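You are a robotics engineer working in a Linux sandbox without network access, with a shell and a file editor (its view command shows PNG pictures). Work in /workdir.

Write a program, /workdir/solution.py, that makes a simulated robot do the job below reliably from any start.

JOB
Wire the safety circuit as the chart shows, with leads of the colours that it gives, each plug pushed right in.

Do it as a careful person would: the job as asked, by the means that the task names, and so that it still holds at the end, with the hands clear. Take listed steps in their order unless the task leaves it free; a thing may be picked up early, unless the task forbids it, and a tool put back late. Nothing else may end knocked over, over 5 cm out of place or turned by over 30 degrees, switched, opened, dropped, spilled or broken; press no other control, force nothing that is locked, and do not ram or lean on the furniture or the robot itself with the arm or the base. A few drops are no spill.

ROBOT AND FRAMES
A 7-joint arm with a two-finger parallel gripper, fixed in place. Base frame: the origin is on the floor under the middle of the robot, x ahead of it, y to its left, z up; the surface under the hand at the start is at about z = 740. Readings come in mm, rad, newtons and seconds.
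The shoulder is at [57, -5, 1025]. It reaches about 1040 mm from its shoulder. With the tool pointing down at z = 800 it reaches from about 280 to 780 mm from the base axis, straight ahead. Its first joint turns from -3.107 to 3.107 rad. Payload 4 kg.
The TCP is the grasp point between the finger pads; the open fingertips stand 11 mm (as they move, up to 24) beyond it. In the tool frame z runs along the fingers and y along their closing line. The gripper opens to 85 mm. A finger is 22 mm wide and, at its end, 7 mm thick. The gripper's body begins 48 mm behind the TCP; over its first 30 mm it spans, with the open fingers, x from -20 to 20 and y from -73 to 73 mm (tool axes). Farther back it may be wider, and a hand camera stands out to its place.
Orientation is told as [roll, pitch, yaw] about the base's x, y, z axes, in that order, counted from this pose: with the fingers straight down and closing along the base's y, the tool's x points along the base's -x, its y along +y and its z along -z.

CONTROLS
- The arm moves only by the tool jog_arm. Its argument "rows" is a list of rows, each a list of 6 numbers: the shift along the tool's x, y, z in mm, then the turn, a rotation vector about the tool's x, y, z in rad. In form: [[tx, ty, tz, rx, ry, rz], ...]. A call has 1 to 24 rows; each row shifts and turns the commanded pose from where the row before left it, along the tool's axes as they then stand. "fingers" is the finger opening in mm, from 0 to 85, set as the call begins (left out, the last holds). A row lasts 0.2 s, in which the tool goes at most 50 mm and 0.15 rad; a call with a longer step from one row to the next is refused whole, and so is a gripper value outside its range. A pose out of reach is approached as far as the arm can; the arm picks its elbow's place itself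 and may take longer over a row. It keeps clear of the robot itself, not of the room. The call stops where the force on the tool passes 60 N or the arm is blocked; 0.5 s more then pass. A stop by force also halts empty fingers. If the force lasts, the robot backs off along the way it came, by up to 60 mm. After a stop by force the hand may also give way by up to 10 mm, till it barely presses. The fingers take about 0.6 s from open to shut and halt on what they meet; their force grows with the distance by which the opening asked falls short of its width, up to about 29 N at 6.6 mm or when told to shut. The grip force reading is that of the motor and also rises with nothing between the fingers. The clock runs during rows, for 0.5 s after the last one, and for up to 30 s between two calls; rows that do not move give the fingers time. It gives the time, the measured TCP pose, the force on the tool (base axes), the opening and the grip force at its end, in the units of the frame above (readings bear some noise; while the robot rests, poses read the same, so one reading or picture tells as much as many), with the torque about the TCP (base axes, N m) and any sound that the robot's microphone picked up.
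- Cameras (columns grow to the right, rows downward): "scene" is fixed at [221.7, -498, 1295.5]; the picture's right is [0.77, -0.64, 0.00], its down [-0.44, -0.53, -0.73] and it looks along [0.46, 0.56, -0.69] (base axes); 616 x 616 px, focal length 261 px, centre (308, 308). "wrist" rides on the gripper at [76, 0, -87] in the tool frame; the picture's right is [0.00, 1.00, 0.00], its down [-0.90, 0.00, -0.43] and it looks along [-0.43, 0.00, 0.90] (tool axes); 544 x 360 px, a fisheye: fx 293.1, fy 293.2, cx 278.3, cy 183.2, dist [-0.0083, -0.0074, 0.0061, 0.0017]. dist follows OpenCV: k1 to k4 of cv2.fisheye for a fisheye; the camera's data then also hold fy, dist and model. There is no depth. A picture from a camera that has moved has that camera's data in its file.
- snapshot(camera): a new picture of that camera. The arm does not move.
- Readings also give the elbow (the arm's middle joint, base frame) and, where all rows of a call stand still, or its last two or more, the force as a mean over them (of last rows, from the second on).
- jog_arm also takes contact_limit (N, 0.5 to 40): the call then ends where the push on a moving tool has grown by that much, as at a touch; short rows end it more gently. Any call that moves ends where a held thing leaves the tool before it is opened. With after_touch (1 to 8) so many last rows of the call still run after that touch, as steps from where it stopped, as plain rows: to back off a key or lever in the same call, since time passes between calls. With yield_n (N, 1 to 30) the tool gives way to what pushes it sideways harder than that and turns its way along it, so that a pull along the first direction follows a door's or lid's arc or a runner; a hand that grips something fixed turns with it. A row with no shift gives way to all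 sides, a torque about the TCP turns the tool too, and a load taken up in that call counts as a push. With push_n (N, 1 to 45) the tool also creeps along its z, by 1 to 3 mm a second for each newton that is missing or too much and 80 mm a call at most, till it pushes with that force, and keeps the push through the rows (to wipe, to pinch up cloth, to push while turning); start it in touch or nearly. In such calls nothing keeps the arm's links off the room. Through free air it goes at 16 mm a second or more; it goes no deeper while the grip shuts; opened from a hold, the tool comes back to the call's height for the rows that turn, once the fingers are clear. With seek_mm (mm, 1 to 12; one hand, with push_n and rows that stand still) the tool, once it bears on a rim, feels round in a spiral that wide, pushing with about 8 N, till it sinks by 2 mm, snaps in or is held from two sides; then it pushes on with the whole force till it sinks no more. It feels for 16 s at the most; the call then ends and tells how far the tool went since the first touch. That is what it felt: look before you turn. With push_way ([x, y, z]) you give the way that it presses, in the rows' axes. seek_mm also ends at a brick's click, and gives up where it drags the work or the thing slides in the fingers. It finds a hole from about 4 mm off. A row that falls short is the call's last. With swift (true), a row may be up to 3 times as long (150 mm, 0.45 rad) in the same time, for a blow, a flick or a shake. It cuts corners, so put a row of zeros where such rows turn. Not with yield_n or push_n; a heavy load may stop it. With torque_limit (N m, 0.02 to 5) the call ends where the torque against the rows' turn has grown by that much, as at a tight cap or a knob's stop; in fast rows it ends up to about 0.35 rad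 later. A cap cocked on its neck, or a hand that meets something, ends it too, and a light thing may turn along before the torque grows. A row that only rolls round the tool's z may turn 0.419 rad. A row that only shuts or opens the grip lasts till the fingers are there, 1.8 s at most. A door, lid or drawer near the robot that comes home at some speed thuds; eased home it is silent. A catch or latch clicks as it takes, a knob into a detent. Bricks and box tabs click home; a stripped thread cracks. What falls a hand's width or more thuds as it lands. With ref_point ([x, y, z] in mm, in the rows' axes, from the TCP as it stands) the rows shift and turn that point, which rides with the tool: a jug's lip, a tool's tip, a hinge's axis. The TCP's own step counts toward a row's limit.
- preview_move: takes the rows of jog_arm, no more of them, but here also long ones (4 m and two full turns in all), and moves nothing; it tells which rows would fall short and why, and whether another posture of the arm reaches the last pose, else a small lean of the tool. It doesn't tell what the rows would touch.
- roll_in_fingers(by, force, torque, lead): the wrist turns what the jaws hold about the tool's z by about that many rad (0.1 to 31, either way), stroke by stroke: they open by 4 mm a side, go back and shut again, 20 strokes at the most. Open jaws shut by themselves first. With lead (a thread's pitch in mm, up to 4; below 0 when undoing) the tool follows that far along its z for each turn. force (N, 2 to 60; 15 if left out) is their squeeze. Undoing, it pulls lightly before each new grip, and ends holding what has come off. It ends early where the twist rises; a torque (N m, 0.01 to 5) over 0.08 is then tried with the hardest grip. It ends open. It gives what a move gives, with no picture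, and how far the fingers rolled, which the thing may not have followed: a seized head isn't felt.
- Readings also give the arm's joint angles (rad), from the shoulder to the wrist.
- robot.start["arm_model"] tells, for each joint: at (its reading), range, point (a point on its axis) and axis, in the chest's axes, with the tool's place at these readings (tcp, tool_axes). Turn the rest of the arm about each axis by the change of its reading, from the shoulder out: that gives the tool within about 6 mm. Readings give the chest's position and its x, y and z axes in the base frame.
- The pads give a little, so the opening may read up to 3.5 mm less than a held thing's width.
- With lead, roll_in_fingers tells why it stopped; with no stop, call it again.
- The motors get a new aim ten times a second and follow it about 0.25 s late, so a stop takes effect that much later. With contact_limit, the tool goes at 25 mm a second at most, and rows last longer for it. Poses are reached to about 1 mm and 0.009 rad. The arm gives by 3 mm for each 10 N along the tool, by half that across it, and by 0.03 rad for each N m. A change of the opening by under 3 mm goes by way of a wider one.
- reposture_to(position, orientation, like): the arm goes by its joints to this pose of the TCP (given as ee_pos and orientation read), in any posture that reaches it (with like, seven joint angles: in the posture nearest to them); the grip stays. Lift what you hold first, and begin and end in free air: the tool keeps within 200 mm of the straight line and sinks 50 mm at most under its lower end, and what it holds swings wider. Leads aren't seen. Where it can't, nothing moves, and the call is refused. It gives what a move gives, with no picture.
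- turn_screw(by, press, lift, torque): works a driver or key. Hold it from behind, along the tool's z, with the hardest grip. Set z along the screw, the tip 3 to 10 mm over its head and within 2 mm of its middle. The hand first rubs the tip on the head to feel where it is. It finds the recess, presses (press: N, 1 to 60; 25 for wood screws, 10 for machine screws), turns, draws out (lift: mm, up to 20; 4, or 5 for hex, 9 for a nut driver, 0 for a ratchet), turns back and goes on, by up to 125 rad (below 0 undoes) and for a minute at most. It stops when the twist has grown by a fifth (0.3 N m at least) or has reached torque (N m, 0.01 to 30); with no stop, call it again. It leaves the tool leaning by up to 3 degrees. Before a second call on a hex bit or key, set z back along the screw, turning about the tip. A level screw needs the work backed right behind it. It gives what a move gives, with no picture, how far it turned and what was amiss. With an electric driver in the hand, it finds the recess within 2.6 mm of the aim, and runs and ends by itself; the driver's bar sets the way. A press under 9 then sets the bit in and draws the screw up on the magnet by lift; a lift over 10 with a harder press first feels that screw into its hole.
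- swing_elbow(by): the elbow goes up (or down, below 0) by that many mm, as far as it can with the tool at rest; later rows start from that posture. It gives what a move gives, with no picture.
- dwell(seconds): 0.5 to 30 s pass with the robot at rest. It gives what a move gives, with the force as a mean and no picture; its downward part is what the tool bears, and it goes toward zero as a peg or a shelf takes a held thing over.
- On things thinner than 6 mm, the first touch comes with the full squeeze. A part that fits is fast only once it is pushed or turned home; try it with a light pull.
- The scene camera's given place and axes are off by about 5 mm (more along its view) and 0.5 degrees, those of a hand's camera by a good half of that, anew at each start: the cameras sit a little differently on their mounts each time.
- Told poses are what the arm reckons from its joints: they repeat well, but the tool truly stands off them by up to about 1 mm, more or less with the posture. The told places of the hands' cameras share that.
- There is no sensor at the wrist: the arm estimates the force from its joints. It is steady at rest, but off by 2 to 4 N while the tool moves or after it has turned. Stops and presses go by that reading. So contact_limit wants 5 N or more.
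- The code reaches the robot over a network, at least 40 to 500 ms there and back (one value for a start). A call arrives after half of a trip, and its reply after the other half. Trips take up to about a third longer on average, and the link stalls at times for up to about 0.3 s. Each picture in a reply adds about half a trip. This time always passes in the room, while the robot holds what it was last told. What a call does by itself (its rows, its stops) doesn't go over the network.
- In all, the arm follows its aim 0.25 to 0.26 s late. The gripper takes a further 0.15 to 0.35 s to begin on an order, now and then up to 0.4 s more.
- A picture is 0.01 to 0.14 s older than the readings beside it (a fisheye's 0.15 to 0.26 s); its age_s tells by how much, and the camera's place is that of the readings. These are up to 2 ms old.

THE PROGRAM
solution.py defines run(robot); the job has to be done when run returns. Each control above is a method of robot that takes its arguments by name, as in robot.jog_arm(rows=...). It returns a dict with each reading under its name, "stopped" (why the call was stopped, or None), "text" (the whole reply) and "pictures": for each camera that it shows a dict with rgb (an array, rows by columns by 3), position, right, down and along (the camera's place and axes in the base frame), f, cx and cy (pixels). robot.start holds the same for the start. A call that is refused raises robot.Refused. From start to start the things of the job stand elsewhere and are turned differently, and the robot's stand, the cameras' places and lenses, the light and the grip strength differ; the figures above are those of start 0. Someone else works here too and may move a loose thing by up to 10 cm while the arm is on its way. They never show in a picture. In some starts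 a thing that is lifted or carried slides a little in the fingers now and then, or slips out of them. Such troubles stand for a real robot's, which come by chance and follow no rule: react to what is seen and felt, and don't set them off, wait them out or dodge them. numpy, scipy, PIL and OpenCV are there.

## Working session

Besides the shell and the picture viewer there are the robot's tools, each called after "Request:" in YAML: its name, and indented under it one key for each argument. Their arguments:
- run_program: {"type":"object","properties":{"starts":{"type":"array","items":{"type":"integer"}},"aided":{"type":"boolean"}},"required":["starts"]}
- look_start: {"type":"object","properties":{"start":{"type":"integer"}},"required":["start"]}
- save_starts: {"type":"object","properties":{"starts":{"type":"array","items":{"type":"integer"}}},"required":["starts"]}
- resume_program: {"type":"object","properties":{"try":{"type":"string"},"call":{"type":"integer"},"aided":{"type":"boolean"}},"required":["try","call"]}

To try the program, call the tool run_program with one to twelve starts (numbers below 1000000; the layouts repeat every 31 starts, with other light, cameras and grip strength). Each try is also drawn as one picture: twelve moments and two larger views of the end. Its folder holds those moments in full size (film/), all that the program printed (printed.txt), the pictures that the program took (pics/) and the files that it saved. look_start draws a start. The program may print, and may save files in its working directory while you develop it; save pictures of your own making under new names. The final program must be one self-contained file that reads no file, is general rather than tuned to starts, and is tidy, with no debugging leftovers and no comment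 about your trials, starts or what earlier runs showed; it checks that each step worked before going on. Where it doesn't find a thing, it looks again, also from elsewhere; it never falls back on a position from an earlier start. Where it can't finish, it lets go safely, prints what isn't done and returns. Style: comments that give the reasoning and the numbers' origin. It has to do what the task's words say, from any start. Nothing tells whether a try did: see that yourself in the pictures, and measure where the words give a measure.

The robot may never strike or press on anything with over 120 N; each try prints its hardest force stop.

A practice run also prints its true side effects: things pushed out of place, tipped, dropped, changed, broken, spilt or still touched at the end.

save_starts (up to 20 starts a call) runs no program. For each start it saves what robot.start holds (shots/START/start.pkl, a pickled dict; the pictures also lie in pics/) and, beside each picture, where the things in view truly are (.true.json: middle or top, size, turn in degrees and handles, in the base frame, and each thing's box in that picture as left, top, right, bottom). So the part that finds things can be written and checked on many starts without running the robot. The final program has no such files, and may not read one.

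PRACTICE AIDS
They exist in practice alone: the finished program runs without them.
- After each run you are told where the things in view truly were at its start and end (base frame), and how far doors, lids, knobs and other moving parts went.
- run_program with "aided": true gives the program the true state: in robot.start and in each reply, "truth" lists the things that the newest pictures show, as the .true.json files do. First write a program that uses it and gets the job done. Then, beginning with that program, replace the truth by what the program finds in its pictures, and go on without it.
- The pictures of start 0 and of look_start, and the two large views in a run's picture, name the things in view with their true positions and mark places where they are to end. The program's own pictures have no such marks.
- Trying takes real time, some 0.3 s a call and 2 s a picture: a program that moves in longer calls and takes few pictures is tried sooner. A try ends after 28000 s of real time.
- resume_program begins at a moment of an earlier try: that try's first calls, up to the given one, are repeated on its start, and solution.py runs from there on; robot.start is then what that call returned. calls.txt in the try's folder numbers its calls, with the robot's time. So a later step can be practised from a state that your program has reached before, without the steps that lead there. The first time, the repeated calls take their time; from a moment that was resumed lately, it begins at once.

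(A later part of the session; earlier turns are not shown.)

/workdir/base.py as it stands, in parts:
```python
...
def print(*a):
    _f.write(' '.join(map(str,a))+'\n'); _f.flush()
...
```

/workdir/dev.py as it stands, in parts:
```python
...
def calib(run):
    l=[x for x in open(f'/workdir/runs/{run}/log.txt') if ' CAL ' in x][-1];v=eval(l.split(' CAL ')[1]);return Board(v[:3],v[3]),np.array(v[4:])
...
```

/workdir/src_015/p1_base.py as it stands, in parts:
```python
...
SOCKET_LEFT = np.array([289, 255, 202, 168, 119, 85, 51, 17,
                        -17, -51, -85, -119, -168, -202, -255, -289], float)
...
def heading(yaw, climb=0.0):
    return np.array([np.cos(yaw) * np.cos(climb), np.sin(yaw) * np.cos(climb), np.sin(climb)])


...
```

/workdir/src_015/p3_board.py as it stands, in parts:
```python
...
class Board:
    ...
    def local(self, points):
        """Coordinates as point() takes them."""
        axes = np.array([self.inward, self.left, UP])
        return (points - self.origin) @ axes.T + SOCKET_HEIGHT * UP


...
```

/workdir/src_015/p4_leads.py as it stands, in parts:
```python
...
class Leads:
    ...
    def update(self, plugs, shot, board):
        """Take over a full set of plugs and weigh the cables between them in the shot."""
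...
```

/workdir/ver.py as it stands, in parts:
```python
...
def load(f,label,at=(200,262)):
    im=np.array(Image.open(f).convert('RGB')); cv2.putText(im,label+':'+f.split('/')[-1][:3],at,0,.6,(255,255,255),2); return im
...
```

```bash
cd /workdir && sed -n 285,305p src/p6_job.py; ls runs 2>/dev/null | tail -15; ls; cat surv.py; cat st.py
```

```text
            self.close_on(Grasp(position, axes, opening, 0), PLUG_RADIUS)
        except Setback:
            if arm.gap < 1:
                plug.socket, plug.home = None, False
            raise
        hold = Hold(plug, arm.position, arm.axes)
        self.back_off(hold)
        if not self.holds(PLUG_RADIUS):
            raise Setback("the plug did not come out")
        plug.take_pose(hold.plug_pose(arm.position, arm.axes))
        return hold

    def back_off(self, hold):
        """Draw the held plug straight back until its pin is clear of the board."""
        arm, board = self.arm, self.board
        inward = board.local(hold.plug_pose(arm.position, arm.axes).at(PIN_END))[0]
        if inward > -10:
            arm.move(arm.position - (inward + self.STAND_OFF) * board.inward, step=4)

    # ---- making room

015_start77777
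015_start861122
016_start5871
017_start29
018_start70
020_start119
020_start150
020_start47
020_start51
020_start52
020_start53
020_start55
020_start57
020_start58
020_start88
__pycache__
ba0.py
base.py
cal.pkl
cal7.pkl
callno.py
cam.py
dev.py
ed.py
ends.py
hand_009.pkl
hand_011.pkl
hand_012.pkl
hand_fin.pkl
inhand_009_011.pkl
inject.py
m1.py
m2.py
mk.sh
pics
probe.py
runs
seated.pkl
seated_fit.npy
seq.py
shots
show.py
solution.py
src
src_008
src_009
src_010
src_011
src_012
src_015
st.py
start0
surv.py
t1.py
t10.py
t11.py
t12.py
t13.py
t2.py
t3.py
t4.py
t5.py
t6.py
t7.py
t8.py
t9.py
v
ver.py
x0.npy
# python surv.py RUN lo hi [colours]: survey pictures of a dev run, with the next move
from dev import *
run=sys.argv[1];lo,hi=int(sys.argv[2]),int(sys.argv[3]);R=rec(run);log=open(f'runs/{run}/log.txt').read().splitlines()
L=[];last=None
for k,l in enumerate(log):
    i=int(l[1:].split()[0])
    if not lo<=i<=hi: continue
    if '   found ' in l and R[i][0]=='snapshot' and R[i][2]['pictures']['wrist']['position'][2]>1030 and last is None: last=i
    if any('] '+t in l for t in ('MOVE','ASIDE','PULL','SETBACK','BYTWIN')):
        print(l[:130])
        if last:
            im=np.array(R[last][2]['pictures']['wrist']['rgb'])[:290,60:490].copy();cv2.putText(im,str(last),(190,280),0,.6,(255,255,255),2);L.append(im);last=None
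sheet(L[:16],4,sys.argv[4] if len(sys.argv)>4 else 'v/a.png',.9)
# summary of logs
import sys,re,glob,numpy as np
for d in sorted(glob.glob('runs/'+sys.argv[1]+'*'),key=lambda d:int(d.split('start')[1])):
    L=open(d+'/log.txt').read().splitlines();g=lambda t:[l for l in L if '] '+t+' ' in l]
    sup=[float(re.search(r'support ([\d.]+)',l)[1]) for l in g('MEASURE')]
    ih=[(np.linalg.norm(eval(re.search(r'tip (\[.*?\])',l)[1])),float(re.search(r'support ([\d.]+)',l)[1])) for l in g('INHAND')]
    se=[-eval(re.search(r'\d (\[.*?\])',l.split('SEATED')[1])[1])[0] for l in g('SEATED')]
    cr=[int(m[1]) for l in g('GRASP') if (m:=re.search(r"'crowding', (\d+)",l)) and int(m[1])>0]
    F=max(np.linalg.norm(eval(re.search(r' F (\[.*?\])',l)[1])) for l in L if '  . ' in l)
    print(d[5:],'moves',len(g('MOVE')),'aside',len(g('ASIDE')),'pull',len(g('PULL')),'probe',len(g('PROBE')),'push',len(g('PUSH')),'snap',sum('snap' in l for l in g('PUSH')),'untw',len(g('UNTWIST')),'touch',len(g('TOUCH')),'minsup %.2f'%min(sup),'inhand max %.1f minsup %.2f'%(max(a for a,b in ih),min(b for a,b in ih)),'out %.1f..%.1f'%(min(se),max(se)),'crowd',cr,'F %.0f'%F,L[-1].split('] ')[0].split()[1],'s real',L[-1].split()[-3])
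    if len(sys.argv)>2:
        for l in L:
            if 'SETBACK' in l or 'REFUSED' in l: print('    ',l[:150])
            elif '  . ' in l and not re.search(r'j7 [-\d.]+\s*(snap)?\s*$',l): print('    ',l.split(']')[0]+']',l.split(' F ')[1][:150])
```

```bash
cd /workdir && cat src/p1_base.py src/p2_arm.py src/p5_grasp.py
```

```text
"""Wire the safety circuit: read the chart, then plug the leads in one by one.

The wrist camera finds the board and is calibrated on its sockets. Before each plug is handled,
the leads of its colour are looked at afresh and their cables traced, to tell which plugs belong
together. The plug is gripped from above, checked in the fingers, felt into its socket, pushed
until it snaps, and then looked at. In the end all plugs are looked at once more.

All lengths are in mm and all angles in rad, in the robot's base frame.
"""
import contextlib
import itertools
from collections import Counter
from dataclasses import dataclass

import cv2
import numpy as np
from scipy import ndimage
from scipy.optimize import least_squares, minimize
from scipy.spatial import cKDTree
from scipy.spatial.transform import Rotation

# The shapes below were measured in calibrated pictures of the wrist camera.

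# The board: its sockets from left to right, and how far left of its middle each one is.
SOCKET_NAMES = ["STOP A", "STOP B", "GATE A", "GATE B", *"12345678",
                "RESET A", "RESET B", "LAMP A", "LAMP B"]
SOCKET_LEFT = np.array([289, 255, 202, 168, 119, 85, 51, 17,
                        -17, -51, -85, -119, -168, -202, -255, -289], float)
SOCKET_HEIGHT = 34.0        # over the table
MODULE_HEIGHT = 60.0
BOARD_HALF_WIDTH = 332.0    # of its base plate
MODULE_LEFT = {"yellow": 272, "red": 185, "blue": -185, "green": -272}

# A plug, along its axis from where the cable enters: boot, barrel, pin.
BARREL_START, BARREL_END, PIN_END = 10.0, 43.0, 59.0
BARREL_MIDDLE = (BARREL_START + BARREL_END) / 2
PLUG_RADIUS = 6.5
CABLE_RADIUS = 2.0
CABLE_LENGTH = 337.0
CABLE_STEP = 5.0            # between the points of a traced cable

# Hue (degrees) and saturation of the leads, once the table is balanced to grey.
COLOURS = {"red": (3, 0.68), "yellow": (44, 0.73), "blue": (219, 0.64), "green": (133, 0.54)}

# The arm, from its arm_model, and the gripper.
WRIST_TO_TCP = 310.0
WRIST_NEAREST = 258.0       # to the shoulder; at 243 the elbow is at its limit
WRIST_FARTHEST = 712.0      # at 735 the elbow is straight
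FINGER_TIP = 24.1           # beyond the TCP when nearly shut, found by touching the table
FINGER_HALF_WIDTH = 11.0
FINGER_THICKNESS = 7.0
OPEN = 85
LOOK_DOWN = 0.44            # the lean at which the camera looks straight down

TABLE = 740.0               # roughly, as the task gives it; it is measured along with the board
UP = np.array([0.0, 0.0, 1.0])


class Setback(Exception):
    """A step did not work, but may after a fresh look."""


class GiveUp(Exception):
    """The job cannot go on."""


def unit(v):
    return v / np.maximum(np.linalg.norm(v, axis=-1, keepdims=True), 1e-9)


def wrap(angle):
    return (angle + np.pi) % (2 * np.pi) - np.pi


def heading(yaw, climb=0.0):
    return np.array([np.cos(yaw) * np.cos(climb), np.sin(yaw) * np.cos(climb), np.sin(climb)])


def bearing(direction):
    return np.arctan2(direction[1], direction[0])


def hand_axes(yaw, lean, roll=0.0):
    """The tool's axes as columns, with the camera on the side that yaw points to.

    With lean the fingers point ahead of straight down; roll turns them about that level heading.
    """
    return Rotation.from_euler("yxz", [-lean, roll, yaw]).as_matrix() @ np.diag([1.0, -1.0, -1.0])


def nearest_rotation(matrix):
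    u, _, vt = np.linalg.svd(matrix)
    return u @ vt


def sample(image, uv, outside=0.0):
    """Bilinear samples of a one-channel image at (column, row) places."""
    return ndimage.map_coordinates(image, [uv[..., 1], uv[..., 0]], order=1, cval=outside)


def peak_offset(before, peak, after):
    """Where the parabola through three neighbouring samples has its top."""
    return (before - after) / (2 * min(before - 2 * peak + after, -1e-9))


# ---------------------------------------------------------------- pictures

class Shot:
    """A picture of the wrist camera with its fisheye model."""

    def __init__(self, data, camera, tool, mount_error):
        self.rgb = np.asarray(data["rgb"], np.float32)
        self.value = self.rgb.max(axis=2)
        self.tool = tool
        self.focal = np.array([data["f"], data.get("fy", data["f"])])
        self.centre = np.array([data["cx"], data["cy"]])
        self.distortion = np.array([*data["dist"][::-1], 1.0])
        self.told_origin, self.told_axes = camera
        self.correct(mount_error)
        self.cover = self._colour_cover()
        self.coloured = sum(self.cover.values())
        # The gripper is black and has no fine parts.
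        dark = (self.value < 0.42 * np.median(self.value)) & (self.coloured < 0.5)
        self.hidden = ndimage.binary_dilation(ndimage.binary_opening(dark, iterations=4),
                                              iterations=8).astype(np.float32)

    def correct(self, mount_error):
        """Apply the camera's shift and turn on its mount (six numbers, in its own axes)."""
        self.origin = self.told_origin + mount_error[:3] @ self.told_axes
        self.axes = Rotation.from_rotvec(mount_error[3:]).as_matrix() @ self.told_axes

    def _colour_cover(self):
        """For each lead colour, the share of each pixel that has this colour."""
        grey = (self.value - self.rgb.min(axis=2) < 0.25 * self.value) & (self.value > 70)
        cast = np.median(unit(self.rgb[grey]), axis=0) if grey.any() else np.ones(3)
        balanced = (self.rgb * cast.mean() / cast).astype(np.float32)
        hue, saturation, value = cv2.split(cv2.cvtColor(balanced, cv2.COLOR_RGB2HSV))
        # Near black, saturation is only grain.
        saturation *= np.minimum(value / 45, 1)
        cover = {}
        for name, (own_hue, own_saturation) in COLOURS.items():
            near = np.clip((24 - np.abs((hue - own_hue + 180) % 360 - 180)) / 8, 0, 1)
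            cover[name] = near * np.clip((saturation - 0.08) / (own_saturation - 0.14), 0, 1)
        return cover

    def project(self, points):
        q = (np.asarray(points, float) - self.origin) @ self.axes.T
        radius = np.maximum(np.hypot(q[..., 0], q[..., 1]), 1e-9)
        angle = np.arctan2(radius, q[..., 2])
        bent = angle * np.polyval(self.distortion, angle ** 2)
        return q[..., :2] * (bent / radius)[..., None] * self.focal + self.centre

    def rays(self, pixels):
        m = (np.asarray(pixels, float) - self.centre) / self.focal
        angle = bent = np.linalg.norm(m, axis=-1, keepdims=True)
        for _ in range(5):
            angle = bent / np.polyval(self.distortion, angle ** 2)
        return np.concatenate([unit(m) * np.sin(angle), np.cos(angle)], axis=-1) @ self.axes

    def on_level(self, pixels, z):
        rays = self.rays(pixels)
        return self.origin + rays * (z - self.origin[2]) / rays[..., 2:]

    def shows(self, points, margin=4):
        uv = self.project(points)
        size = np.array(self.value.shape[::-1])
        return np.all((uv > margin) & (uv < size - 1 - margin), axis=-1)

    def shows_plainly(self, points):
        return self.shows(points).all() and not sample(self.hidden, self.project(points)).any()

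    def flatten(self, images, points, outside=0.0):
        """Resample images of this shot on a grid of points in space."""
        uv = self.project(points).astype(np.float32)
        return [cv2.remap(image, uv[..., 0], uv[..., 1], cv2.INTER_LINEAR, borderValue=outside)
                for image in images]


def grid(origin, row_axis, rows, column_axis, columns):
    """Points of a plane: origin + rows[i] * row_axis + columns[j] * column_axis."""
    return (origin + np.asarray(rows)[:, None, None] * row_axis
            + np.asarray(columns)[None, :, None] * column_axis)


# ---------------------------------------------------------------- the arm

class Arm:
    """Moves to poses in the base frame and takes pictures."""

    def __init__(self, robot):
        self.robot = robot
        self.shoulder = (np.array(robot.start["chest position"], float)
                         + robot.start["arm_model"]["point"][1])
        self._note(robot.start)
        self._aim = self.position, self.axes
        self.camera = (robot.start["pictures"]["wrist"]["position"] - self.position) @ self.axes
        self.mount_error = np.zeros(6)
        self._mounts = []
        self.heard = ""

    def _note(self, reply):
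        self.position = np.array(reply["ee_pos"], float)
        self.axes = Rotation.from_euler("xyz", reply["orientation"]).as_matrix() * [-1, 1, -1]
        self.force = np.array(reply["ft_force"], float)
        self.gap = float(reply["finger_gap"])
        self.joints = np.array(reply["joint angles"], float)

    def _rows(self, poses, step):
        """Rows through the poses; the last ones are shorter, so that the arm ends at rest."""
        rows = []
        position, axes = self._aim
        for index, (goal, goal_axes) in enumerate(poses):
            shift, turn = goal - position, Rotation.from_matrix(axes.T @ goal_axes).as_rotvec()
            need = max(np.linalg.norm(shift) / step, np.linalg.norm(turn) / 0.14, 0.01)
            shares = [1.0] * int(np.ceil(need))
            if index == len(poses) - 1 and np.linalg.norm(shift) / len(shares) > 10:
                shares += [0.5, 0.15]
            for share in np.array(shares) / sum(shares):
                rows.append([*(share * shift @ axes).tolist(), *(share * turn).tolist()])
                axes = axes @ Rotation.from_rotvec(share * turn).as_matrix()
            position = goal
        return rows

    def follow(self, poses, step=45, wait=0, pressing=False, **options):
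        """Go through (position, axes) poses. Returns False if the call was stopped.

        Rows count from the commanded pose. In free air that is taken to be the measured one,
        which keeps errors from adding up; when pressing, it lies beyond it.
        """
        rows = self._rows(poses, step) + [[0.0] * 6] * wait
        for first in range(0, len(rows), 24):
            reply = self.robot.jog_arm(rows=rows[first:first + 24], **options)
            self._note(reply)
            self.heard += "".join(line for line in reply["text"].splitlines() if "heard" in line)
            if reply["stopped"]:
                self._aim = self.position, self.axes
                return False
        self._aim = poses[-1]
        if not pressing and np.linalg.norm(self.force) < 4:
            self._aim = self.position, self.axes
        return True

    def move(self, position, axes=None, **options):
        return self.follow([(position, self._aim[1] if axes is None else axes)], **options)

    def settle(self, position, axes, **options):
        """Move in free air, and correct what friction in the joints has left over."""
        for _ in range(3):
            if not self.move(position, axes, wait=1, **options):
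                raise Setback("the hand was stopped on its way")
            if np.abs(self.position - position).max() < 0.6:
                break
        if np.linalg.norm(self.position - position) > 3:
            raise Setback("the hand did not get there")

    def set_fingers(self, gap):
        self.follow([self._aim], wait=1, pressing=True, fingers=gap)

    @property
    def twisted(self):
        """Whether the elbow has drifted far aside or the wrist has flipped, which costs reach."""
        return np.abs(self.joints[[2, 4]]).max() > 1.2 or self.joints[5] < 0

    def untwist(self, position, axes):
        """Go to about this pose in free air, with the elbow up and the wrist bent down."""
        orientation = Rotation.from_matrix(axes * [-1, 1, -1]).as_euler("xyz")
        for shift in ((0, 0, 0), (50, 0, 0), (0, 80, 0), (0, -80, 0)):
            with contextlib.suppress(self.robot.Refused):
                self._note(self.robot.reposture_to(position=(position + shift).tolist(),
                                                   orientation=orientation.tolist(),
                                                   like=[0, 0.3, 0, 1.7, 0, 1.1, 0]))
                self._aim = self.position, self.axes
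                return

    def look(self):
        data = self.robot.snapshot(camera="wrist")["pictures"]["wrist"]
        camera_axes = nearest_rotation([data["right"], data["down"], data["along"]])
        # The camera's axes are told more finely than the tool's, so the tool's are taken from
        # them, by way of the mean turn between the two.
        self._mounts.append(camera_axes @ self.axes)
        axes = camera_axes.T @ nearest_rotation(np.sum(self._mounts, axis=0))
        camera = self.position + axes @ self.camera, camera_axes
        return Shot(data, camera, (self.position, axes), self.mount_error)

    def to_wrist(self, position, axes):
        """The line from the shoulder to the wrist, with the tool at this pose."""
        return position - WRIST_TO_TCP * axes[:, 2] - self.shoulder

    def spare_reach(self, position, axes):
        distance = np.linalg.norm(self.to_wrist(position, axes))
        return min(WRIST_FARTHEST - distance, distance - WRIST_NEAREST)

    def within_reach(self, position, axes):
        """The nearest place at this height that the arm reaches with ease."""
        while np.linalg.norm(self.to_wrist(position, axes)) > WRIST_FARTHEST - 15:
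            position = position - 5 * unit(self.to_wrist(position, axes) * [1, 1, 0])
        # Room to the side counts for less, as the next move may pass in front of the shoulder.
        while np.linalg.norm(self.to_wrist(position, axes) * [1, 0.5, 1]) < WRIST_NEAREST + 20:
            position = position + [5, 0, 0]
        return position


# ---------------------------------------------------------------- planning a grasp

# Boxes round what the hand must not touch, as Board.point() counts: least and greatest corner.
OBSTACLES = np.array([
    [(-8, -334, 0), (90, 334, 4)],          # base plate
    [(0, -316, 0), (82, 316, 60)],          # modules
    [(36, 246, 0), (86, 298, 116)],         # stop button
    [(38, 155, 0), (86, 215, 97)],          # gate switch
    [(38, -295, 0), (86, -165, 97)],        # reset button and lamp
    [(95, -335, 0), (300, 335, 100)],       # the chart, which leans back, in two steps
    [(150, -335, 0), (300, 335, 270)]], float)


def hand_hull(gap):
    """Points on the hand's underside, in the tool's axes."""
    def ring(xs, ys, z):
        return [(x, side * y, z) for x in xs for y in ys for side in (1, -1)]

    half = gap / 2
    return np.array(
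        ring((-11, 0, 11), (half, half + FINGER_THICKNESS), FINGER_TIP - 13 * (gap / OPEN) ** 2)
        + ring((-13, 0, 13), (half + 14,), 3) + ring((-18, 0, 18), (half + 24, half + 34), -25)
        + ring((-20, 0, 20), range(13, 74, 20), -48)                    # the gripper's body
        + ring((-54, -38, 38), (0, 20, 40), -73)
        + ring((62,), (0, 25), -90) + ring((85,), (0, 25), -80)         # the camera
        + ring((98,), (0, 25), -100))


def clearance(board, seated, position, axes, gap):
    """The hand's distance from the board, the chart and the seated plugs."""
    plugs = [[(-BARREL_END, SOCKET_LEFT[plug.socket] - PLUG_RADIUS, 0),
              (0, SOCKET_LEFT[plug.socket] + PLUG_RADIUS, SOCKET_HEIGHT + PLUG_RADIUS)]
             for plug in seated]
    boxes = np.concatenate([OBSTACLES, np.reshape(plugs, (-1, 2, 3))])
    points = board.local(position + hand_hull(gap) @ axes.T)[:, None]
    outside = np.maximum(np.maximum(boxes[:, 0] - points, points - boxes[:, 1]), 0)
    return np.linalg.norm(outside, axis=-1).min()


@dataclass
class Grasp:
    position: np.ndarray
    axes: np.ndarray
    opening: float
    crowding: float     # how much of other leads is under or between the fingers, in square mm


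def clutter(shots, points):
    """For a level grid of points: which have a lead at them, and which have one over them."""
    def coloured(places, widen=1):
        """Whether these places have the same colour in all the shots that show them."""
        views = [shot.flatten([cv2.dilate(np.maximum(cover, shot.hidden), np.ones((widen, widen)))
                               for cover in shot.cover.values()],
                              places.reshape(len(places), -1, 3), outside=1.0) for shot in shots]
        return (np.min(views, axis=0) > 0.5).any(axis=0).reshape(places.shape[:-1])

    heights = np.arange(-6, 42, 1.5)
    space = points + heights[:, None, None, None] * UP
    low, high = space[heights < 10], space[heights > 10]
    # Leads that lie side by side line up in the shots just as one that hangs over them would.
    behind = [eye + (high - eye) * (points[0, 0, 2] - eye[2]) / (high[..., 2:] - eye[2])
              for eye in (shot.origin for shot in shots)]
    lined_up = np.all([coloured(places, widen=7) for places in behind], axis=0)
    return coloured(low).any(axis=0), (coloured(high) & ~lined_up).any(axis=0)


def place_fingers(shots, centre, yaw, radius):
    """Where the fingers best come down beside something round that lies along yaw.

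    Returns the point midway between them, their opening, and the crowding.
    """
    cell = 0.5
    along = np.arange(-FINGER_HALF_WIDTH - 1, FINGER_HALF_WIDTH + 2)
    aside = np.arange(0, radius + 18, cell)
    play = np.arange(0.5, 9, cell)[:, None]
    # What is under a finger's outer edge is pushed away; what is farther in gets pinched.
    harm = np.clip(1 - (aside - radius - play) / (FINGER_THICKNESS + 2), 0, 1)
    chosen, crowding = [], 0.0
    for way in (heading(yaw + np.pi / 2), heading(yaw - np.pi / 2)):
        lying, hanging = clutter(shots, grid(centre, heading(yaw), along, way, aside))
        taken = harm @ (hanging | (lying & (aside > radius + 1.5))).sum(axis=0) * cell
        # 5 mm of play is ample for the errors of the picture and of the arm together.
        best = np.argmin(taken + 1.5 * (play[:, 0] - 5) ** 2)
        chosen.append(centre + (radius + play[best]) * way)
        crowding += taken[best]
    return np.mean(chosen, axis=0), np.linalg.norm(chosen[0] - chosen[1]), crowding


def can_face(point, yaw):
    """Whether the last joint's range lets the hand take this yaw over that point."""
    return abs(wrap(yaw - bearing(point))) < 2.2


def over_floor(centre, axes, opening, floor):
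    """The TCP's place with the fingertips round centre, but their lowest corner not below floor."""
    corner = np.abs(axes[2, :2]) @ [FINGER_HALF_WIDTH, opening / 2 + FINGER_THICKNESS]
    beyond = min((centre[2] - floor - corner) / -axes[2, 2], 6)
    return centre - (FINGER_TIP - beyond) * axes[:, 2]


class Hold:
    """Where a plug sits in the tool's axes. The flat pads set it midway and square between them."""

    def __init__(self, plug, position, axes):
        self.colour = plug.colour
        self._place(plug, position, axes)

    def _place(self, plug, position, axes):
        self.middle = (plug.middle - position) @ axes * [1, 0, 1]
        self.axis = unit(plug.axis @ axes * [1, 0, 1])

    def plug_pose(self, position, axes):
        axis = axes @ self.axis
        return Plug(self.colour, position + axes @ self.middle, bearing(axis), np.arcsin(axis[2]))

    @property
    def lean(self):
        """The fingers' lean that has the plug level."""
        return np.arctan2(self.axis[2], self.axis[0])

    def tool_pose(self, tip, yaw):
        """The tool's pose that has the plug level, pointing along yaw, and its pin's end at tip."""
        axes = hand_axes(yaw, self.lean)
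        return tip - axes @ (self.middle + (PIN_END - BARREL_MIDDLE) * self.axis), axes

    def check(self, shot, board):
        """Correct the hold if a shot shows that the plug has slid or swivelled along the pads."""
        expected = self.plug_pose(*shot.tool)
        aside = heading(expected.yaw + np.pi / 2)
        points = grid(expected.at(0), expected.axis, np.arange(-14, 58, 0.6),
                      aside, np.arange(-8, 8.1, 0.8)).reshape(-1, 3)
        pixels, rays = shot.project(points), unit(points - shot.origin)
        own = sample(shot.cover[self.colour], pixels)
        # Deep shade tells nothing about colour.
        weight = np.clip(sample(shot.value, pixels) / 25 - 1, 0, 1)
        weight[behind_board(shot, board, points)] = 0

        def moved(x):
            # When the cable pulls its rear down, a plug swivels about the pads' front edge.
            sunk = x[3] * (FINGER_HALF_WIDTH - self.middle[0])
            middle = expected.middle + x[:3] @ [expected.axis, aside, UP] - sunk * UP
            return Plug(self.colour, middle, expected.yaw, expected.climb + x[3])

        def misfit(x):
            # A rise looks much like a swivel, but the pads leave little room for it.
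            return weight @ (silhouette(moved(x), shot.origin, rays) - own) ** 2 + 3 * x[2] ** 2

        def lacking(plug):
            return weight @ np.maximum(silhouette(plug, shot.origin, rays) - own, 0) ** 2

        guess = min((np.array([slid, 0, 0, swivel]) for slid in range(-12, 13, 3)
                     for swivel in np.arange(-0.6, 0.8, 0.15)), key=misfit)
        simplex = guess + np.vstack([np.zeros(4), np.diag([1.5, 0.5, 1, 0.08])])
        fit = minimize(misfit, guess, method="Nelder-Mead",
                       options={"initial_simplex": simplex, "maxfev": 150})
        seen = moved(fit.x)
        dbg('INHAND', (seen.middle - expected.middle), 'tip', seen.at(PIN_END) - expected.at(PIN_END), 'climb', np.degrees(seen.climb), 'yaw', np.degrees(seen.yaw), 'support', fit.fun / misfit(np.zeros(4)), 'centre', seen.at(29.5))
        inside = weight * silhouette(seen, shot.origin, rays)
        if inside @ own < 0.4 * inside.sum():
            raise Setback("the fingers hold something other than the plug")
        # One picture places the pin to about 0.7 mm, so only thrice that counts as a slide.
        # Surplus colour may be some cable's; it is lacking colour that proves the plug has moved.
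        if (np.linalg.norm(seen.at(PIN_END) - expected.at(PIN_END)) > 2
                and lacking(seen) < 0.5 * lacking(expected)):
            dbg('SLID')
            self._place(seen, *shot.tool)
```

```bash
cd /workdir && python surv.py 020_start88 0 100000 v/a.png | head -70
```

```text
[28 56] MOVE yellow [-105.13, 154.0, 6.56] -> 5
[50 96] MOVE yellow [-62.06, 203.47, 6.54] -> 2
[72 133] MOVE red [-63.98, 261.19, 6.51] -> 6
[94 177] MOVE red [-93.3, 285.16, 6.49] -> 1
[117 216] MOVE yellow [-98.58, 27.94, 6.55] -> 3
[139 257] MOVE yellow [-87.14, -2.63, 6.51] -> 8
[161 295] MOVE red [-70.82, 345.61, 6.51] -> 4
[185 341] MOVE red [-90.82, 329.82, 6.47] -> 0
[224 404] BYTWIN
[224 404] ASIDE blue [-129.55, -173.15, 6.95] -> [-235.0, -144.91, 7.5]
[230 418] MOVE blue [-67.88, -73.75, 6.5] -> 7
[252 458] MOVE blue [-67.74, -111.05, 6.5] -> 12
[276 498] MOVE blue [-223.48, -134.81, 6.49] -> 10
[298 539] MOVE blue [-50.7, -156.01, 6.49] -> 13
[310 555] PULL blue 21 crowding 41.25 shift [-58.8, -27.56, -0.0] turn 0.49
[322 577] MOVE blue [-93.53, -139.19, 6.51] -> 13
[334 592] PULL blue 21 crowding 8.64 shift [-20.87, -15.73, -0.0] turn 0.48
[358 631] SETBACK not all blue plugs were found
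[364 642] ASIDE blue [-45.78, -85.66, 33.21] -> [-235.0, -101.07, 7.5]
[372 661] MOVE green [-149.34, -167.46, 6.5] -> 9
[396 704] MOVE green [-129.1, -210.77, 6.47] -> 14
[432 765] SETBACK not all blue plugs were found
[449 789] SETBACK not all blue plugs were found
[466 814] SETBACK not all blue plugs were found
[469 817] MOVE green [-200.96, -309.05, 6.44] -> 11
[492 863] MOVE green [-152.18, -342.19, 6.42] -> 15
[545 945] SETBACK not all blue plugs were found
[578 988] SETBACK not all blue plugs were found
```

View /workdir/v/a.png

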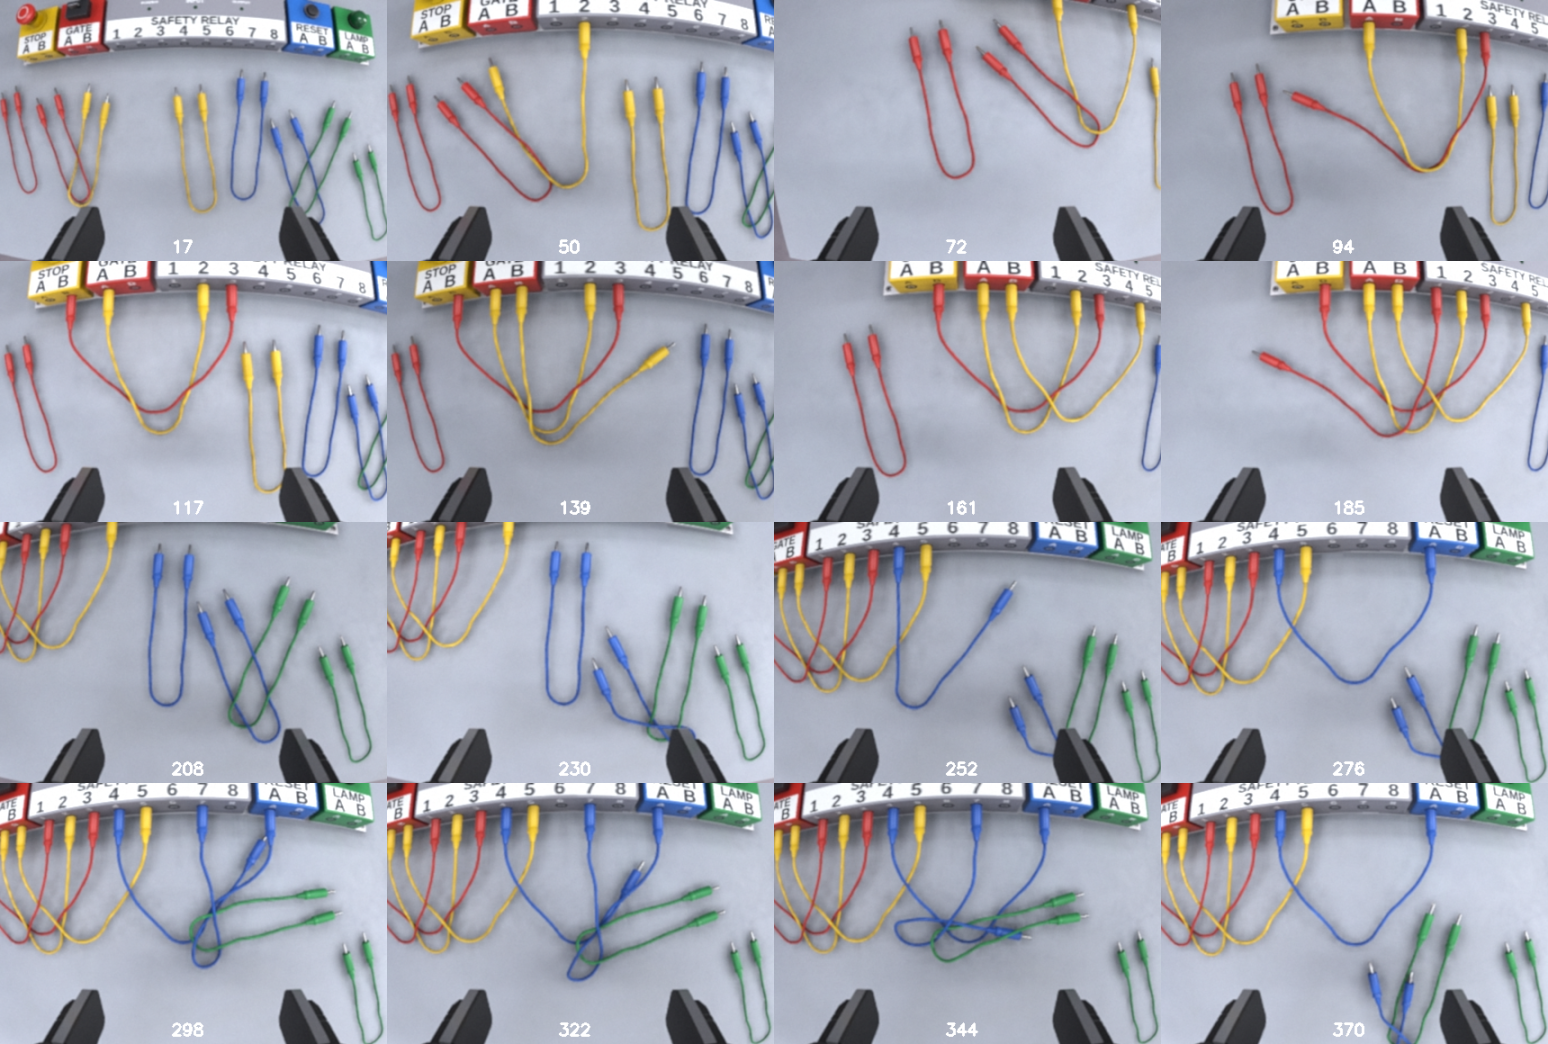

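```bash
cd /workdir && cat t13.py; ls runs | sed 's/_start.*//' | uniq -c; python t13.py 2>&1 | tail -60
```

```text
# where does the twin end when the first plug is seated?
from dev import *
import re
D=[]
for d in sorted(sum([glob.glob('runs/'+p+'*') for p in sys.argv[1:]],[])):
    run=d[5:];b,e=calib(run);st={};pend=None;log=open(d+'/log.txt').read().splitlines()
    for k,l in enumerate(log):
        if '] PAIR ' in l:
            col=l.split()[3];m=re.search(r'PAIR \w+ (\[.*?\)\]) (\[\(\[.*)',l);P=eval(m[1]);Q=eval(m[2].replace('inf','1e9'));pr=min(Q,key=lambda q:q[1])[0]
            tw={};[tw.update({a:c,c:a}) for a,c,_ in pr];P=[(s,b.local(np.r_[p,0])[:2],y) for s,p,y in P];st[col]=P,tw
            if pend and pend[0]==col:
                i=[i for i,p in enumerate(P) if p[0]==pend[1]]
                if i:
                    t=P[tw[i[0]]];nx=[x for x in log[k:] if any('] '+w in x for w in ('PULL','SETBACK','PUSH','BYTWIN'))][:1]
                    D.append((run,int(l[1:].split()[0]),*pend,t,bool(nx) and 'PUSH' not in nx[0]))
                pend=None
        elif '] MOVE ' in l:
            col=l.split()[3];p=np.array(eval(re.search(r'\w (\[.*?\]) ->',l)[1]))[:2];s=int(l.split()[-1]);P,tw=st[col]
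            i=int(np.argmin([np.linalg.norm(q[1]-p) for q in P]))
            pend=(col,s,P[i],P[tw[i]],sorted(q[0] for c in st for q in st[c][0] if q[0] is not None)) if P[tw[i]][0] is None else None
            last=(col,i,s)
        elif '] PUSH' in l:
            col,i,s=last;st[col][0][i]=(s,*st[col][0][i][1:])
        elif 'INJECT' in l: pend=None
pickle.dump(D,open('v/twin.pkl','wb'));print(len(D),sum(x[-1] for x in D))
f=lambda p:'(%4d %4d %4d)'%(*p[1],p[2])
for run,i,col,s,a,t,seated,t2,bad in D:
    if bad and run[:3] not in('011','012'): print(run,i,col,s,int(SOCKET_LEFT[s]),'from',f(a),'twin',f(t),'->',f(t2),seated)
      1 002
      1 003
      1 004
      1 005
      6 006
      6 007
      3 008
      8 009
     10 010
     10 011
      8 012
      2 013
     10 014
     12 015
      1 016
      1 017
      1 018
     10 020
0 0
```

```bash
cd /workdir && python t13.py 009 010 011 012 020 2>&1 | tail -30; cat > t14.py <<'E'
from dev import *
D=pickle.load(open('v/twin.pkl','rb'))
f=lambda p:'(%4d %4d %4d)'%(*p[1],p[2])
for run,i,col,s,a,t,seated,t2,bad in D:
    if a[1][0]<-150: print('%-16s'%run,i,'%-6s'%col,'%2d %4d'%(s,int(SOCKET_LEFT[s])),'from',f(a),'twin',f(t),'->',f(t2),'lane %3d'%min([abs(SOCKET_LEFT[q]-t2[1][1]) for q in seated+[s]]),'BAD' if bad else '')
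E
python t14.py
```

```text
368 56
009_start3 382 green 11 -119 from (-144 -273  -89) twin (-176 -268 -103) -> (-172 -268 -105) [0, 1, 2, 3, 4, 5, 6, 7, 8, 9, 10, 12, 13, 14]
010_start3109 374 yellow 8 -17 from (-181   89  -46) twin (-173  122  148) -> (-154  118  -42) [0, 1, 2, 4, 5, 6, 7, 9, 10, 12, 13, 14]
010_start42 144 yellow 3 168 from (-120   29   18) twin (-108   -7   17) -> ( -87  -17  -40) [1, 2, 5, 6]
010_start43 349 red 6 51 from (-216  196  -41) twin (-162  228  -35) -> (-169  236   68) [0, 2, 3, 4, 5, 7, 8, 9, 10, 12, 13, 14]
020_start119 302 blue 10 -85 from (-220 -134   23) twin (-178 -154   27) -> ( -48 -155  -29) [0, 1, 2, 3, 4, 5, 6, 7, 8, 12]
020_start119 486 green 9 -51 from ( -56 -283  -66) twin (-228 -243  -14) -> (-147 -203  -59) [0, 1, 2, 3, 4, 5, 6, 7, 8, 10, 12, 13]
020_start150 302 blue 10 -85 from (-224 -134   23) twin (-180 -153   28) -> ( -51 -153  -28) [0, 1, 2, 3, 4, 5, 6, 7, 8, 12]
020_start47 258 yellow 3 168 from (-274   86   74) twin ( -96   53   67) -> ( -73   37   50) [2, 5, 7, 9, 10, 12, 13, 14]
020_start47 450 yellow 8 -17 from (-184   41   29) twin (-223  136   -4) -> (-205  137   44) [0, 1, 2, 4, 5, 6, 7, 9, 10, 12, 13, 14]
020_start55 392 yellow 8 -17 from (-211   60   10) twin (-230  118   16) -> (-196  134   94) [0, 1, 2, 4, 5, 6, 7, 9, 10, 12, 13, 14]
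020_start57 304 blue 10 -85 from (-221 -135   21) twin (-179 -154   27) -> ( -49 -154  -29) [0, 1, 2, 3, 4, 5, 6, 7, 8, 12]
020_start57 440 green 9 -51 from ( -73 -245  -67) twin ( -91 -252  -49) -> ( -80 -125 -109) [0, 1, 2, 3, 4, 5, 6, 7, 8, 10, 12, 13]
020_start58 108 red 6 51 from (-151  216   59) twin (-120  185   30) -> (-119  186   51) [2, 5]
020_start88 298 blue 10 -85 from (-223 -135   22) twin (-180 -154   27) -> ( -50 -156  -30) [0, 1, 2, 3, 4, 5, 6, 7, 8, 12]
009_start0       167 red     4  119 from (-151  326  -34) twin (-129  359  -34) -> (-109  331   68) lane  76 
009_start0       212 yellow  3  168 from (-190   81   42) twin (-151   28   24) -> (-112   28  -52) lane  22 
009_start0       318 blue   10  -85 from (-208 -152   26) twin (-161 -204   17) -> (-129 -210  -50) lane  42 
009_start1       280 red     4  119 from (-166  319   26) twin (-184  356   26) -> (-172  332   89) lane  77 
009_start1       325 yellow  3  168 from (-190   71   21) twin (-181   38   18) -> (-128   27  -59) lane  10 
009_start1       371 green   9  -51 from (-216 -227    5) twin (-193 -252   14) -> (-167 -248  -83) lane  46 
009_start10      216 red     4  119 from (-218  365   -3) twin (-188  414   -5) -> (-171  338   89) lane  83 
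009_start10      277 blue   13 -202 from (-168 -160  -12) twin (-160 -121  -12) -> (-116  -92   52) lane  75 
009_start10      373 blue   12 -168 from (-210  -81  -31) twin (-163  -38  -26) -> (-122  -28   59) lane  11 
009_start10      421 green  11 -119 from (-165 -326  -31) twin (-186 -360  -31) -> (-172 -322  -88) lane  67 
009_start2       354 blue    7   17 from (-185  -68  -10) twin (-197 -108  -18) -> (-197 -108  -17) lane  23 
009_start3       99 blue   10  -85 from (-157 -132   17) twin (-145 -171   17) -> (-103 -193  -47) lane 108 
009_start3       238 green   9  -51 from (-187 -229   28) twin (-160 -266   25) -> (-142 -272  -87) lane  70 
009_start4       159 red     6   51 from (-153  238   22) twin (-170  275   22) -> (-160  264   80) lane  62 
009_start4       254 green   9  -51 from (-179 -232   29) twin (-159 -267   30) -> (-129 -258  -64) lane  56 
009_start4       347 blue    7   17 from (-174  -60  -18) twin (-188 -103  -24) -> (-189 -103  -24) lane  18 
009_start5       333 blue   12 -168 from (-203  -92  -21) twin (-182  -48  -14) -> (-138  -31   59) lane  14 
009_start9       339 yellow  5   85 from (-208  183   -7) twin (-216  247    7) -> (-125  275   50) lane  13 
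009_start9       429 green   9  -51 from (-213 -233   10) twin (-188 -251   22) -> (-157 -248  -79) lane  46 
010_start31003   97 blue   10  -85 from (-157 -132   17) twin (-146 -170   17) -> (-104 -192  -47) lane 107 
010_start31003   233 green   9  -51 from (-188 -229   28) twin (-161 -266   25) -> (-142 -270  -88) lane  68 
010_start3109    163 green   9  -51 from (-218 -173   36) twin (-166 -235   19) -> (-142 -229  -71) lane  27 
010_start3109    224 yellow  5   85 from (-198  137   -2) twin (-188  162   -3) -> (-137  196   18) lane 111 
010_start3109    374 yellow  8  -17 from (-181   89  -46) twin (-173  122  148) -> (-154  118  -42) lane   0 BAD
010_start37      224 red     6   51 from (-226  214  -34) twin (-170  274  -22) -> (-153  263   68) lane  25 
010_start37      381 blue    7   17 from (-159  -50  -27) twin (-210 -106  -43) -> (-210 -106  -43) lane  21 
010_start38      343 blue   12 -168 from (-222  -92  -33) twin (-183  -43  -22) -> (-135  -30   58) lane  13 
010_start39      342 blue   12 -168 from (-208  -86  -41) twin (-176  -45  -27) -> (-116  -36   50) lane  14 
010_start42      305 green   9  -51 from (-189 -215    3) twin (-186 -254    4) -> (-167 -251  -78) lane  49 
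010_start42      351 blue   12 -168 from (-186  -30  -75) twin (-144  -38  -88) -> ( -67   19   36) lane  31 
010_start43      349 red     6   51 from (-216  196  -41) twin (-162  228  -35) -> (-169  236   68) lane  34 BAD
010_start43      421 green  11 -119 from (-182 -326    3) twin (-180 -366    3) -> (-163 -339  -86) lane  84 
010_start44      92 red     6   51 from (-152  234   21) twin (-167  272   21) -> (-158  262   78) lane  60 
010_start44      339 blue   12 -168 from (-225  -85  -39) twin (-164  -26  -24) -> (-132  -22   59) lane   5 
010_start45      375 blue    7   17 from (-193 -112 -103) twin (-228  -44  -53) -> (-224  -39  -51) lane  11 
010_start46      189 red     4  119 from (-158  328  -31) twin (-137  362  -31) -> (-117  334   70) lane  79 
010_start46      348 blue   10  -85 from (-227 -135    3) twin (-204 -168   10) -> (-151 -204  -69) lane  36 
011_start0       159 red     4  119 from (-152  327  -34) twin (-129  359  -34) -> (-109  330   68) lane  75 
011_start0       210 yellow  3  168 from (-225   82   34) twin (-168   26   22) -> (-139   22  -66) lane  28 BAD
011_start0       400 blue   10  -85 from (-225 -143   36) twin (-173 -203   21) -> (-133 -216  -56) lane  38 
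011_start1       365 yellow  3  168 from (-225   76   28) twin (-180   34   24) -> (-140   25  -65) lane   8 
011_start1       459 green  14 -255 from (-215 -204  -29) twin (-236  -43   24) -> (-216  -54  100) lane  30 
011_start1       545 green  11 -119 from (-230 -169   12) twin (-205 -277  -14) -> (-189 -276  -84) lane  21 
011_start3       96 blue   10  -85 from (-157 -132   16) twin (-146 -171   17) -> (-102 -193  -46) lane 108 
011_start3       237 red     1  255 from (-203  174   21) twin (-203   72   -8) -> (-184   75  -83) lane   9 BAD
011_start3       361 green   9  -51 from (-188 -229   28) twin (-160 -266   25) -> (-142 -272  -87) lane  70 
011_start4       159 red     6   51 from (-154  239   22) twin (-169  275   23) -> (-160  263   80) lane  61 
011_start4       252 green   9  -51 from (-178 -232   29) twin (-158 -267   30) -> (-126 -261  -66) lane  59 
011_start4       345 blue    7   17 from (-191  -60  -15) twin (-225 -104  -20) -> (-217 -114  -30) lane  29 
011_start5       445 blue   12 -168 from (-220  -93  -22) twin (-192  -40  -13) -> (-152  -24   66) lane   7 
011_start6       396 red     6   51 from (-227  213  -35) twin (-170  272  -24) -> (-154  265   56) lane  23 
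011_start6       768 green  14 -255 from (-162 -196  -20) twin (-156  -97    5) -> (-153  -88   45) lane   3 BAD
011_start6       838 blue   12 -168 from (-218 -100  -47) twin (-161  -49  -30) -> (-112  -41   46) lane   9 
011_start7       486 green  11 -119 from (-152 -336  -89) twin (-125 -326  -64) -> (-111 -282  -81) lane  27 BAD
011_start8       395 blue   12 -168 from (-213  -99  -40) twin (-176  -45  -27) -> (-123  -36   52) lane  14 
011_start9       553 yellow  3  168 from (-170   -5 -103) twin (-189    3 -113) -> (-183   19 -109) lane   2 BAD
011_start9       615 green   9  -51 from (-226 -223   14) twin (-195 -250   21) -> (-166 -248  -81) lane  46 BAD
012_start1       530 red     4  119 from (-166  320   26) twin (-183  356   26) -> (-172  333   88) lane  78 BAD
012_start1       852 blue   12 -168 from (-204 -137  -15) twin (-202   -3   67) -> (-201  -11  109) lane   5 
012_start1       896 green   9  -51 from (-231 -228    6) twin (-206 -253   15) -> (-176 -250  -86) lane  48 
012_start11      405 green   9  -51 from (-191 -215    3) twin (-188 -255    4) -> (-169 -253  -79) lane  51 
012_start13      131 red     6   51 from (-152  235   22) twin (-165  272   22) -> (-157  262   78) lane  60 
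012_start13      600 red     0  289 from (-210  255  109) twin ( -44  118  -12) -> ( -51  126  -48) lane  41 
012_start13      681 yellow  3  168 from (-174   60    8) twin (-180    5    0) -> (-156    0  -75) lane  50 
012_start13      872 green   9  -51 from (-226 -195   14) twin (-165 -253   11) -> (-150 -242  -70) lane  40 
012_start14      478 blue   12 -168 from (-230 -120  -21) twin (-182  -20    1) -> (-163  -24   66) lane   7 
012_start2       395 blue    7   17 from (-176  -60  -20) twin (-225 -116  -30) -> (-208 -129  -92) lane  44 
012_start3       100 blue   10  -85 from (-156 -132   17) twin (-146 -170   16) -> (-103 -193  -47) lane 108 BAD
012_start3       323 green   9  -51 from (-188 -229   28) twin (-161 -266   25) -> (-142 -271  -88) lane  69 
012_start3       427 red     6   51 from (-231  129   -4) twin (-239  262   22) -> (-221  243   91) lane  41 
012_start3       579 green  11 -119 from (-153 -274 -101) twin (-178 -269 -100) -> (-172 -268 -104) lane  13 
012_start6       258 red     6   51 from (-225  213  -36) twin (-169  273  -22) -> (-150  262   64) lane  26 BAD
012_start6       454 red     1  255 from (-293  200   92) twin (-228   30  -13) -> (-212  105 -101) lane  13 BAD
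012_start6       704 green   9  -51 from (-169 -232  -32) twin (-227 -297  -45) -> (-208 -272  -96) lane  70 
012_start9       504 yellow  5   85 from (-228  168   17) twin (-255  203   26) -> (-176  275   83) lane  13 BAD
012_start9       782 yellow  8  -17 from (-238   -2  -31) twin (  18  338   90) -> (-309 -138  178) lane  29 BAD
012_start9       940 green  14 -255 from (-239 -229  -21) twin (-252  -64   19) -> (-237  -63   83) lane  21 
020_start119     302 blue   10  -85 from (-220 -134   23) twin (-178 -154   27) -> ( -48 -155  -29) lane  12 BAD
020_start119     599 green  11 -119 from (-201 -308   26) twin (-183 -344   26) -> (-150 -334  -80) lane  79 
020_start150     302 blue   10  -85 from (-224 -134   23) twin (-180 -153   28) -> ( -51 -153  -28) lane  14 BAD
020_start150     441 green  11 -119 from (-200 -308   26) twin (-183 -344   26) -> (-150 -332  -82) lane  77 
020_start47      258 yellow  3  168 from (-274   86   74) twin ( -96   53   67) -> ( -73   37   50) lane  20 BAD
020_start47      450 yellow  8  -17 from (-184   41   29) twin (-223  136   -4) -> (-205  137   44) lane  18 BAD
020_start51      92 green   9  -51 from (-153 -217   -7) twin (-157 -257   -7) -> (-148 -252  -66) lane  50 
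020_start51      297 red     6   51 from (-151  216   23) twin (-167  253   23) -> (-156  248   75) lane  46 
020_start51      345 red     4  119 from (-152  327   -3) twin (-150  367   -3) -> (-140  335   78) lane  80 
020_start52      227 yellow  3  168 from (-234   83    1) twin (-218   58   10) -> (-170   29  -76) lane  55 
020_start52      279 blue    7   17 from (-179  -53  -17) twin (-228 -116  -31) -> (-211 -129  -94) lane  44 
020_start52      390 red     6   51 from (-153  148  -20) twin (-163  249    5) -> (-216  289   99) lane  87 
020_start52      457 red     4  119 from (-232  211   13) twin (-203  259    3) -> (-179  268   83) lane  13 
020_start53      335 red     4  119 from (-234  379    0) twin (-232  418    3) -> (-193  329   96) lane  74 
020_start55      93 yellow  5   85 from (-150  130   24) twin (-166  166   24) -> (-152  193   70) lane 108 
020_start55      279 red     4  119 from (-171  319   -1) twin (-171  358   -1) -> (-156  334   83) lane  79 
020_start55      392 yellow  8  -17 from (-211   60   10) twin (-230  118   16) -> (-196  134   94) lane  15 BAD
020_start57      304 blue   10  -85 from (-221 -135   21) twin (-179 -154   27) -> ( -49 -154  -29) lane  13 BAD
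020_start57      529 green  11 -119 from (-200 -309   26) twin (-183 -345   26) -> (-150 -335  -80) lane  80 
020_start58      108 red     6   51 from (-151  216   59) twin (-120  185   30) -> (-119  186   51) lane  15 BAD
020_start58      252 red     4  119 from (-231  352   -5) twin (-195  401   -8) -> (-175  335   91) lane  80 
020_start58      411 blue   12 -168 from (-228  -87  -10) twin (-195  -46  -11) -> (-160  -27   71) lane  10 
020_start88      298 blue   10  -85 from (-223 -135   22) twin (-180 -154   27) -> ( -50 -156  -30) lane  11 BAD
020_start88      492 green  11 -119 from (-200 -309   26) twin (-183 -345   26) -> (-152 -342  -70) lane  87 
```

```bash
cd /workdir && cat > t15.py <<'E'
# did putting a plug aside cross its twin's cable?
from dev import *
import re
n=0
for d in sorted(sum([glob.glob('runs/'+p+'*') for p in sys.argv[1:]],[])):
    run=d[5:];b,e=calib(run);st={};log=open(d+'/log.txt').read().splitlines()
    for k,l in enumerate(log):
        if '] PAIR ' in l:
            col=l.split()[3];m=re.search(r'PAIR \w+ (\[.*?\)\]) (\[\(\[.*)',l);P=eval(m[1]);Q=eval(m[2].replace('inf','1e9'));pr=min(Q,key=lambda q:q[1])[0]
            tw={};[tw.update({a:c,c:a}) for a,c,_ in pr];P=[(s,b.local(np.r_[p,0])[:2],y) for s,p,y in P];st[col]=P,tw
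        elif '] ASIDE ' in l:
            col=l.split()[3];p,q=[np.array(eval(x))[:2] for x in re.findall(r'(\[[-\d., ]+,[-\d. ]+\])',l.split('ASIDE')[1])];P,tw=st[col]
            i=int(np.argmin([np.linalg.norm(z[1]-p) for z in P]));t=P[tw[i]];h=heading(np.radians(t[2]))[:2]
            line=t[1]-np.arange(-30,190,2)[:,None]*h;way=p+np.linspace(0,1,80)[:,None]*(q-p)
            dist=cKDTree(line).query(way)[0].min();n+=1
            later=sum(('] PULL '+col in x) or ('SETBACK' in x and col in x) for x in log[k:])
            if dist<8 or later: print('%-15s'%run,l.split(']')[0][1:],col,np.round(p),'->',np.round(q),'twin',t[0],np.round(t[1]),t[2],'CROSS' if dist<8 else '','later',later,'BYTWIN' if any('BYTWIN' in x for x in log[k-2:k]) else '')
print(n)
E
python t15.py 009 010 020
```

```text
009_start1      154 316 green [ -70. -223.] -> [-220. -231.] twin None [ -85. -260.] -22 CROSS later 0 
009_start9      35 63 yellow [-68.  86.] -> [-220.  127.] twin None [-66.  48.] -7  later 3 
009_start9      75 136 green [ -52. -198.] -> [-220. -238.] twin None [ -60. -238.] -11 CROSS later 0 
010_start3109   195 324 yellow [-68.  87.] -> [-235.  118.] twin None [-66.  50.] -7  later 1 
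010_start43     84 148 red [-75. 214.] -> [-235.  214.] twin None [-76. 254.] 0  later 1 
010_start45     81 176 blue [-108.  -98.] -> [-235.  -98.] twin None [-107.  -57.] -7  later 1 
020_start119    228 426 blue [-130. -173.] -> [-235. -145.] twin None [-148. -136.] 19 CROSS later 4 BYTWIN
020_start150    228 423 blue [-129. -173.] -> [-235. -145.] twin None [-147. -137.] 19 CROSS later 2 BYTWIN
020_start47     307 542 yellow [-47. 169.] -> [-235.  166.] twin None [-71.  22.] 35  later 3 BYTWIN
020_start52     39 76 yellow [-56.  78.] -> [-235.   82.] twin None [-78.  46.] -33 CROSS later 0 
020_start52     355 622 red [-85. 251.] -> [-235.  221.] twin None [-81. 291.] -5  later 1 
020_start53     278 535 red [ 39. 425.] -> [-235.  420.] twin None [ 22. 388.] -25 CROSS later 1 BYTWIN
020_start57     229 391 blue [-129. -174.] -> [-235. -145.] twin None [-148. -136.] 19 CROSS later 3 BYTWIN
020_start88     224 404 blue [-130. -173.] -> [-235. -145.] twin None [-148. -136.] 19 CROSS later 8 BYTWIN
020_start88     364 642 blue [-46. -86.] -> [-235. -101.] twin None [ -94. -139.] -29 CROSS later 5 
31
```

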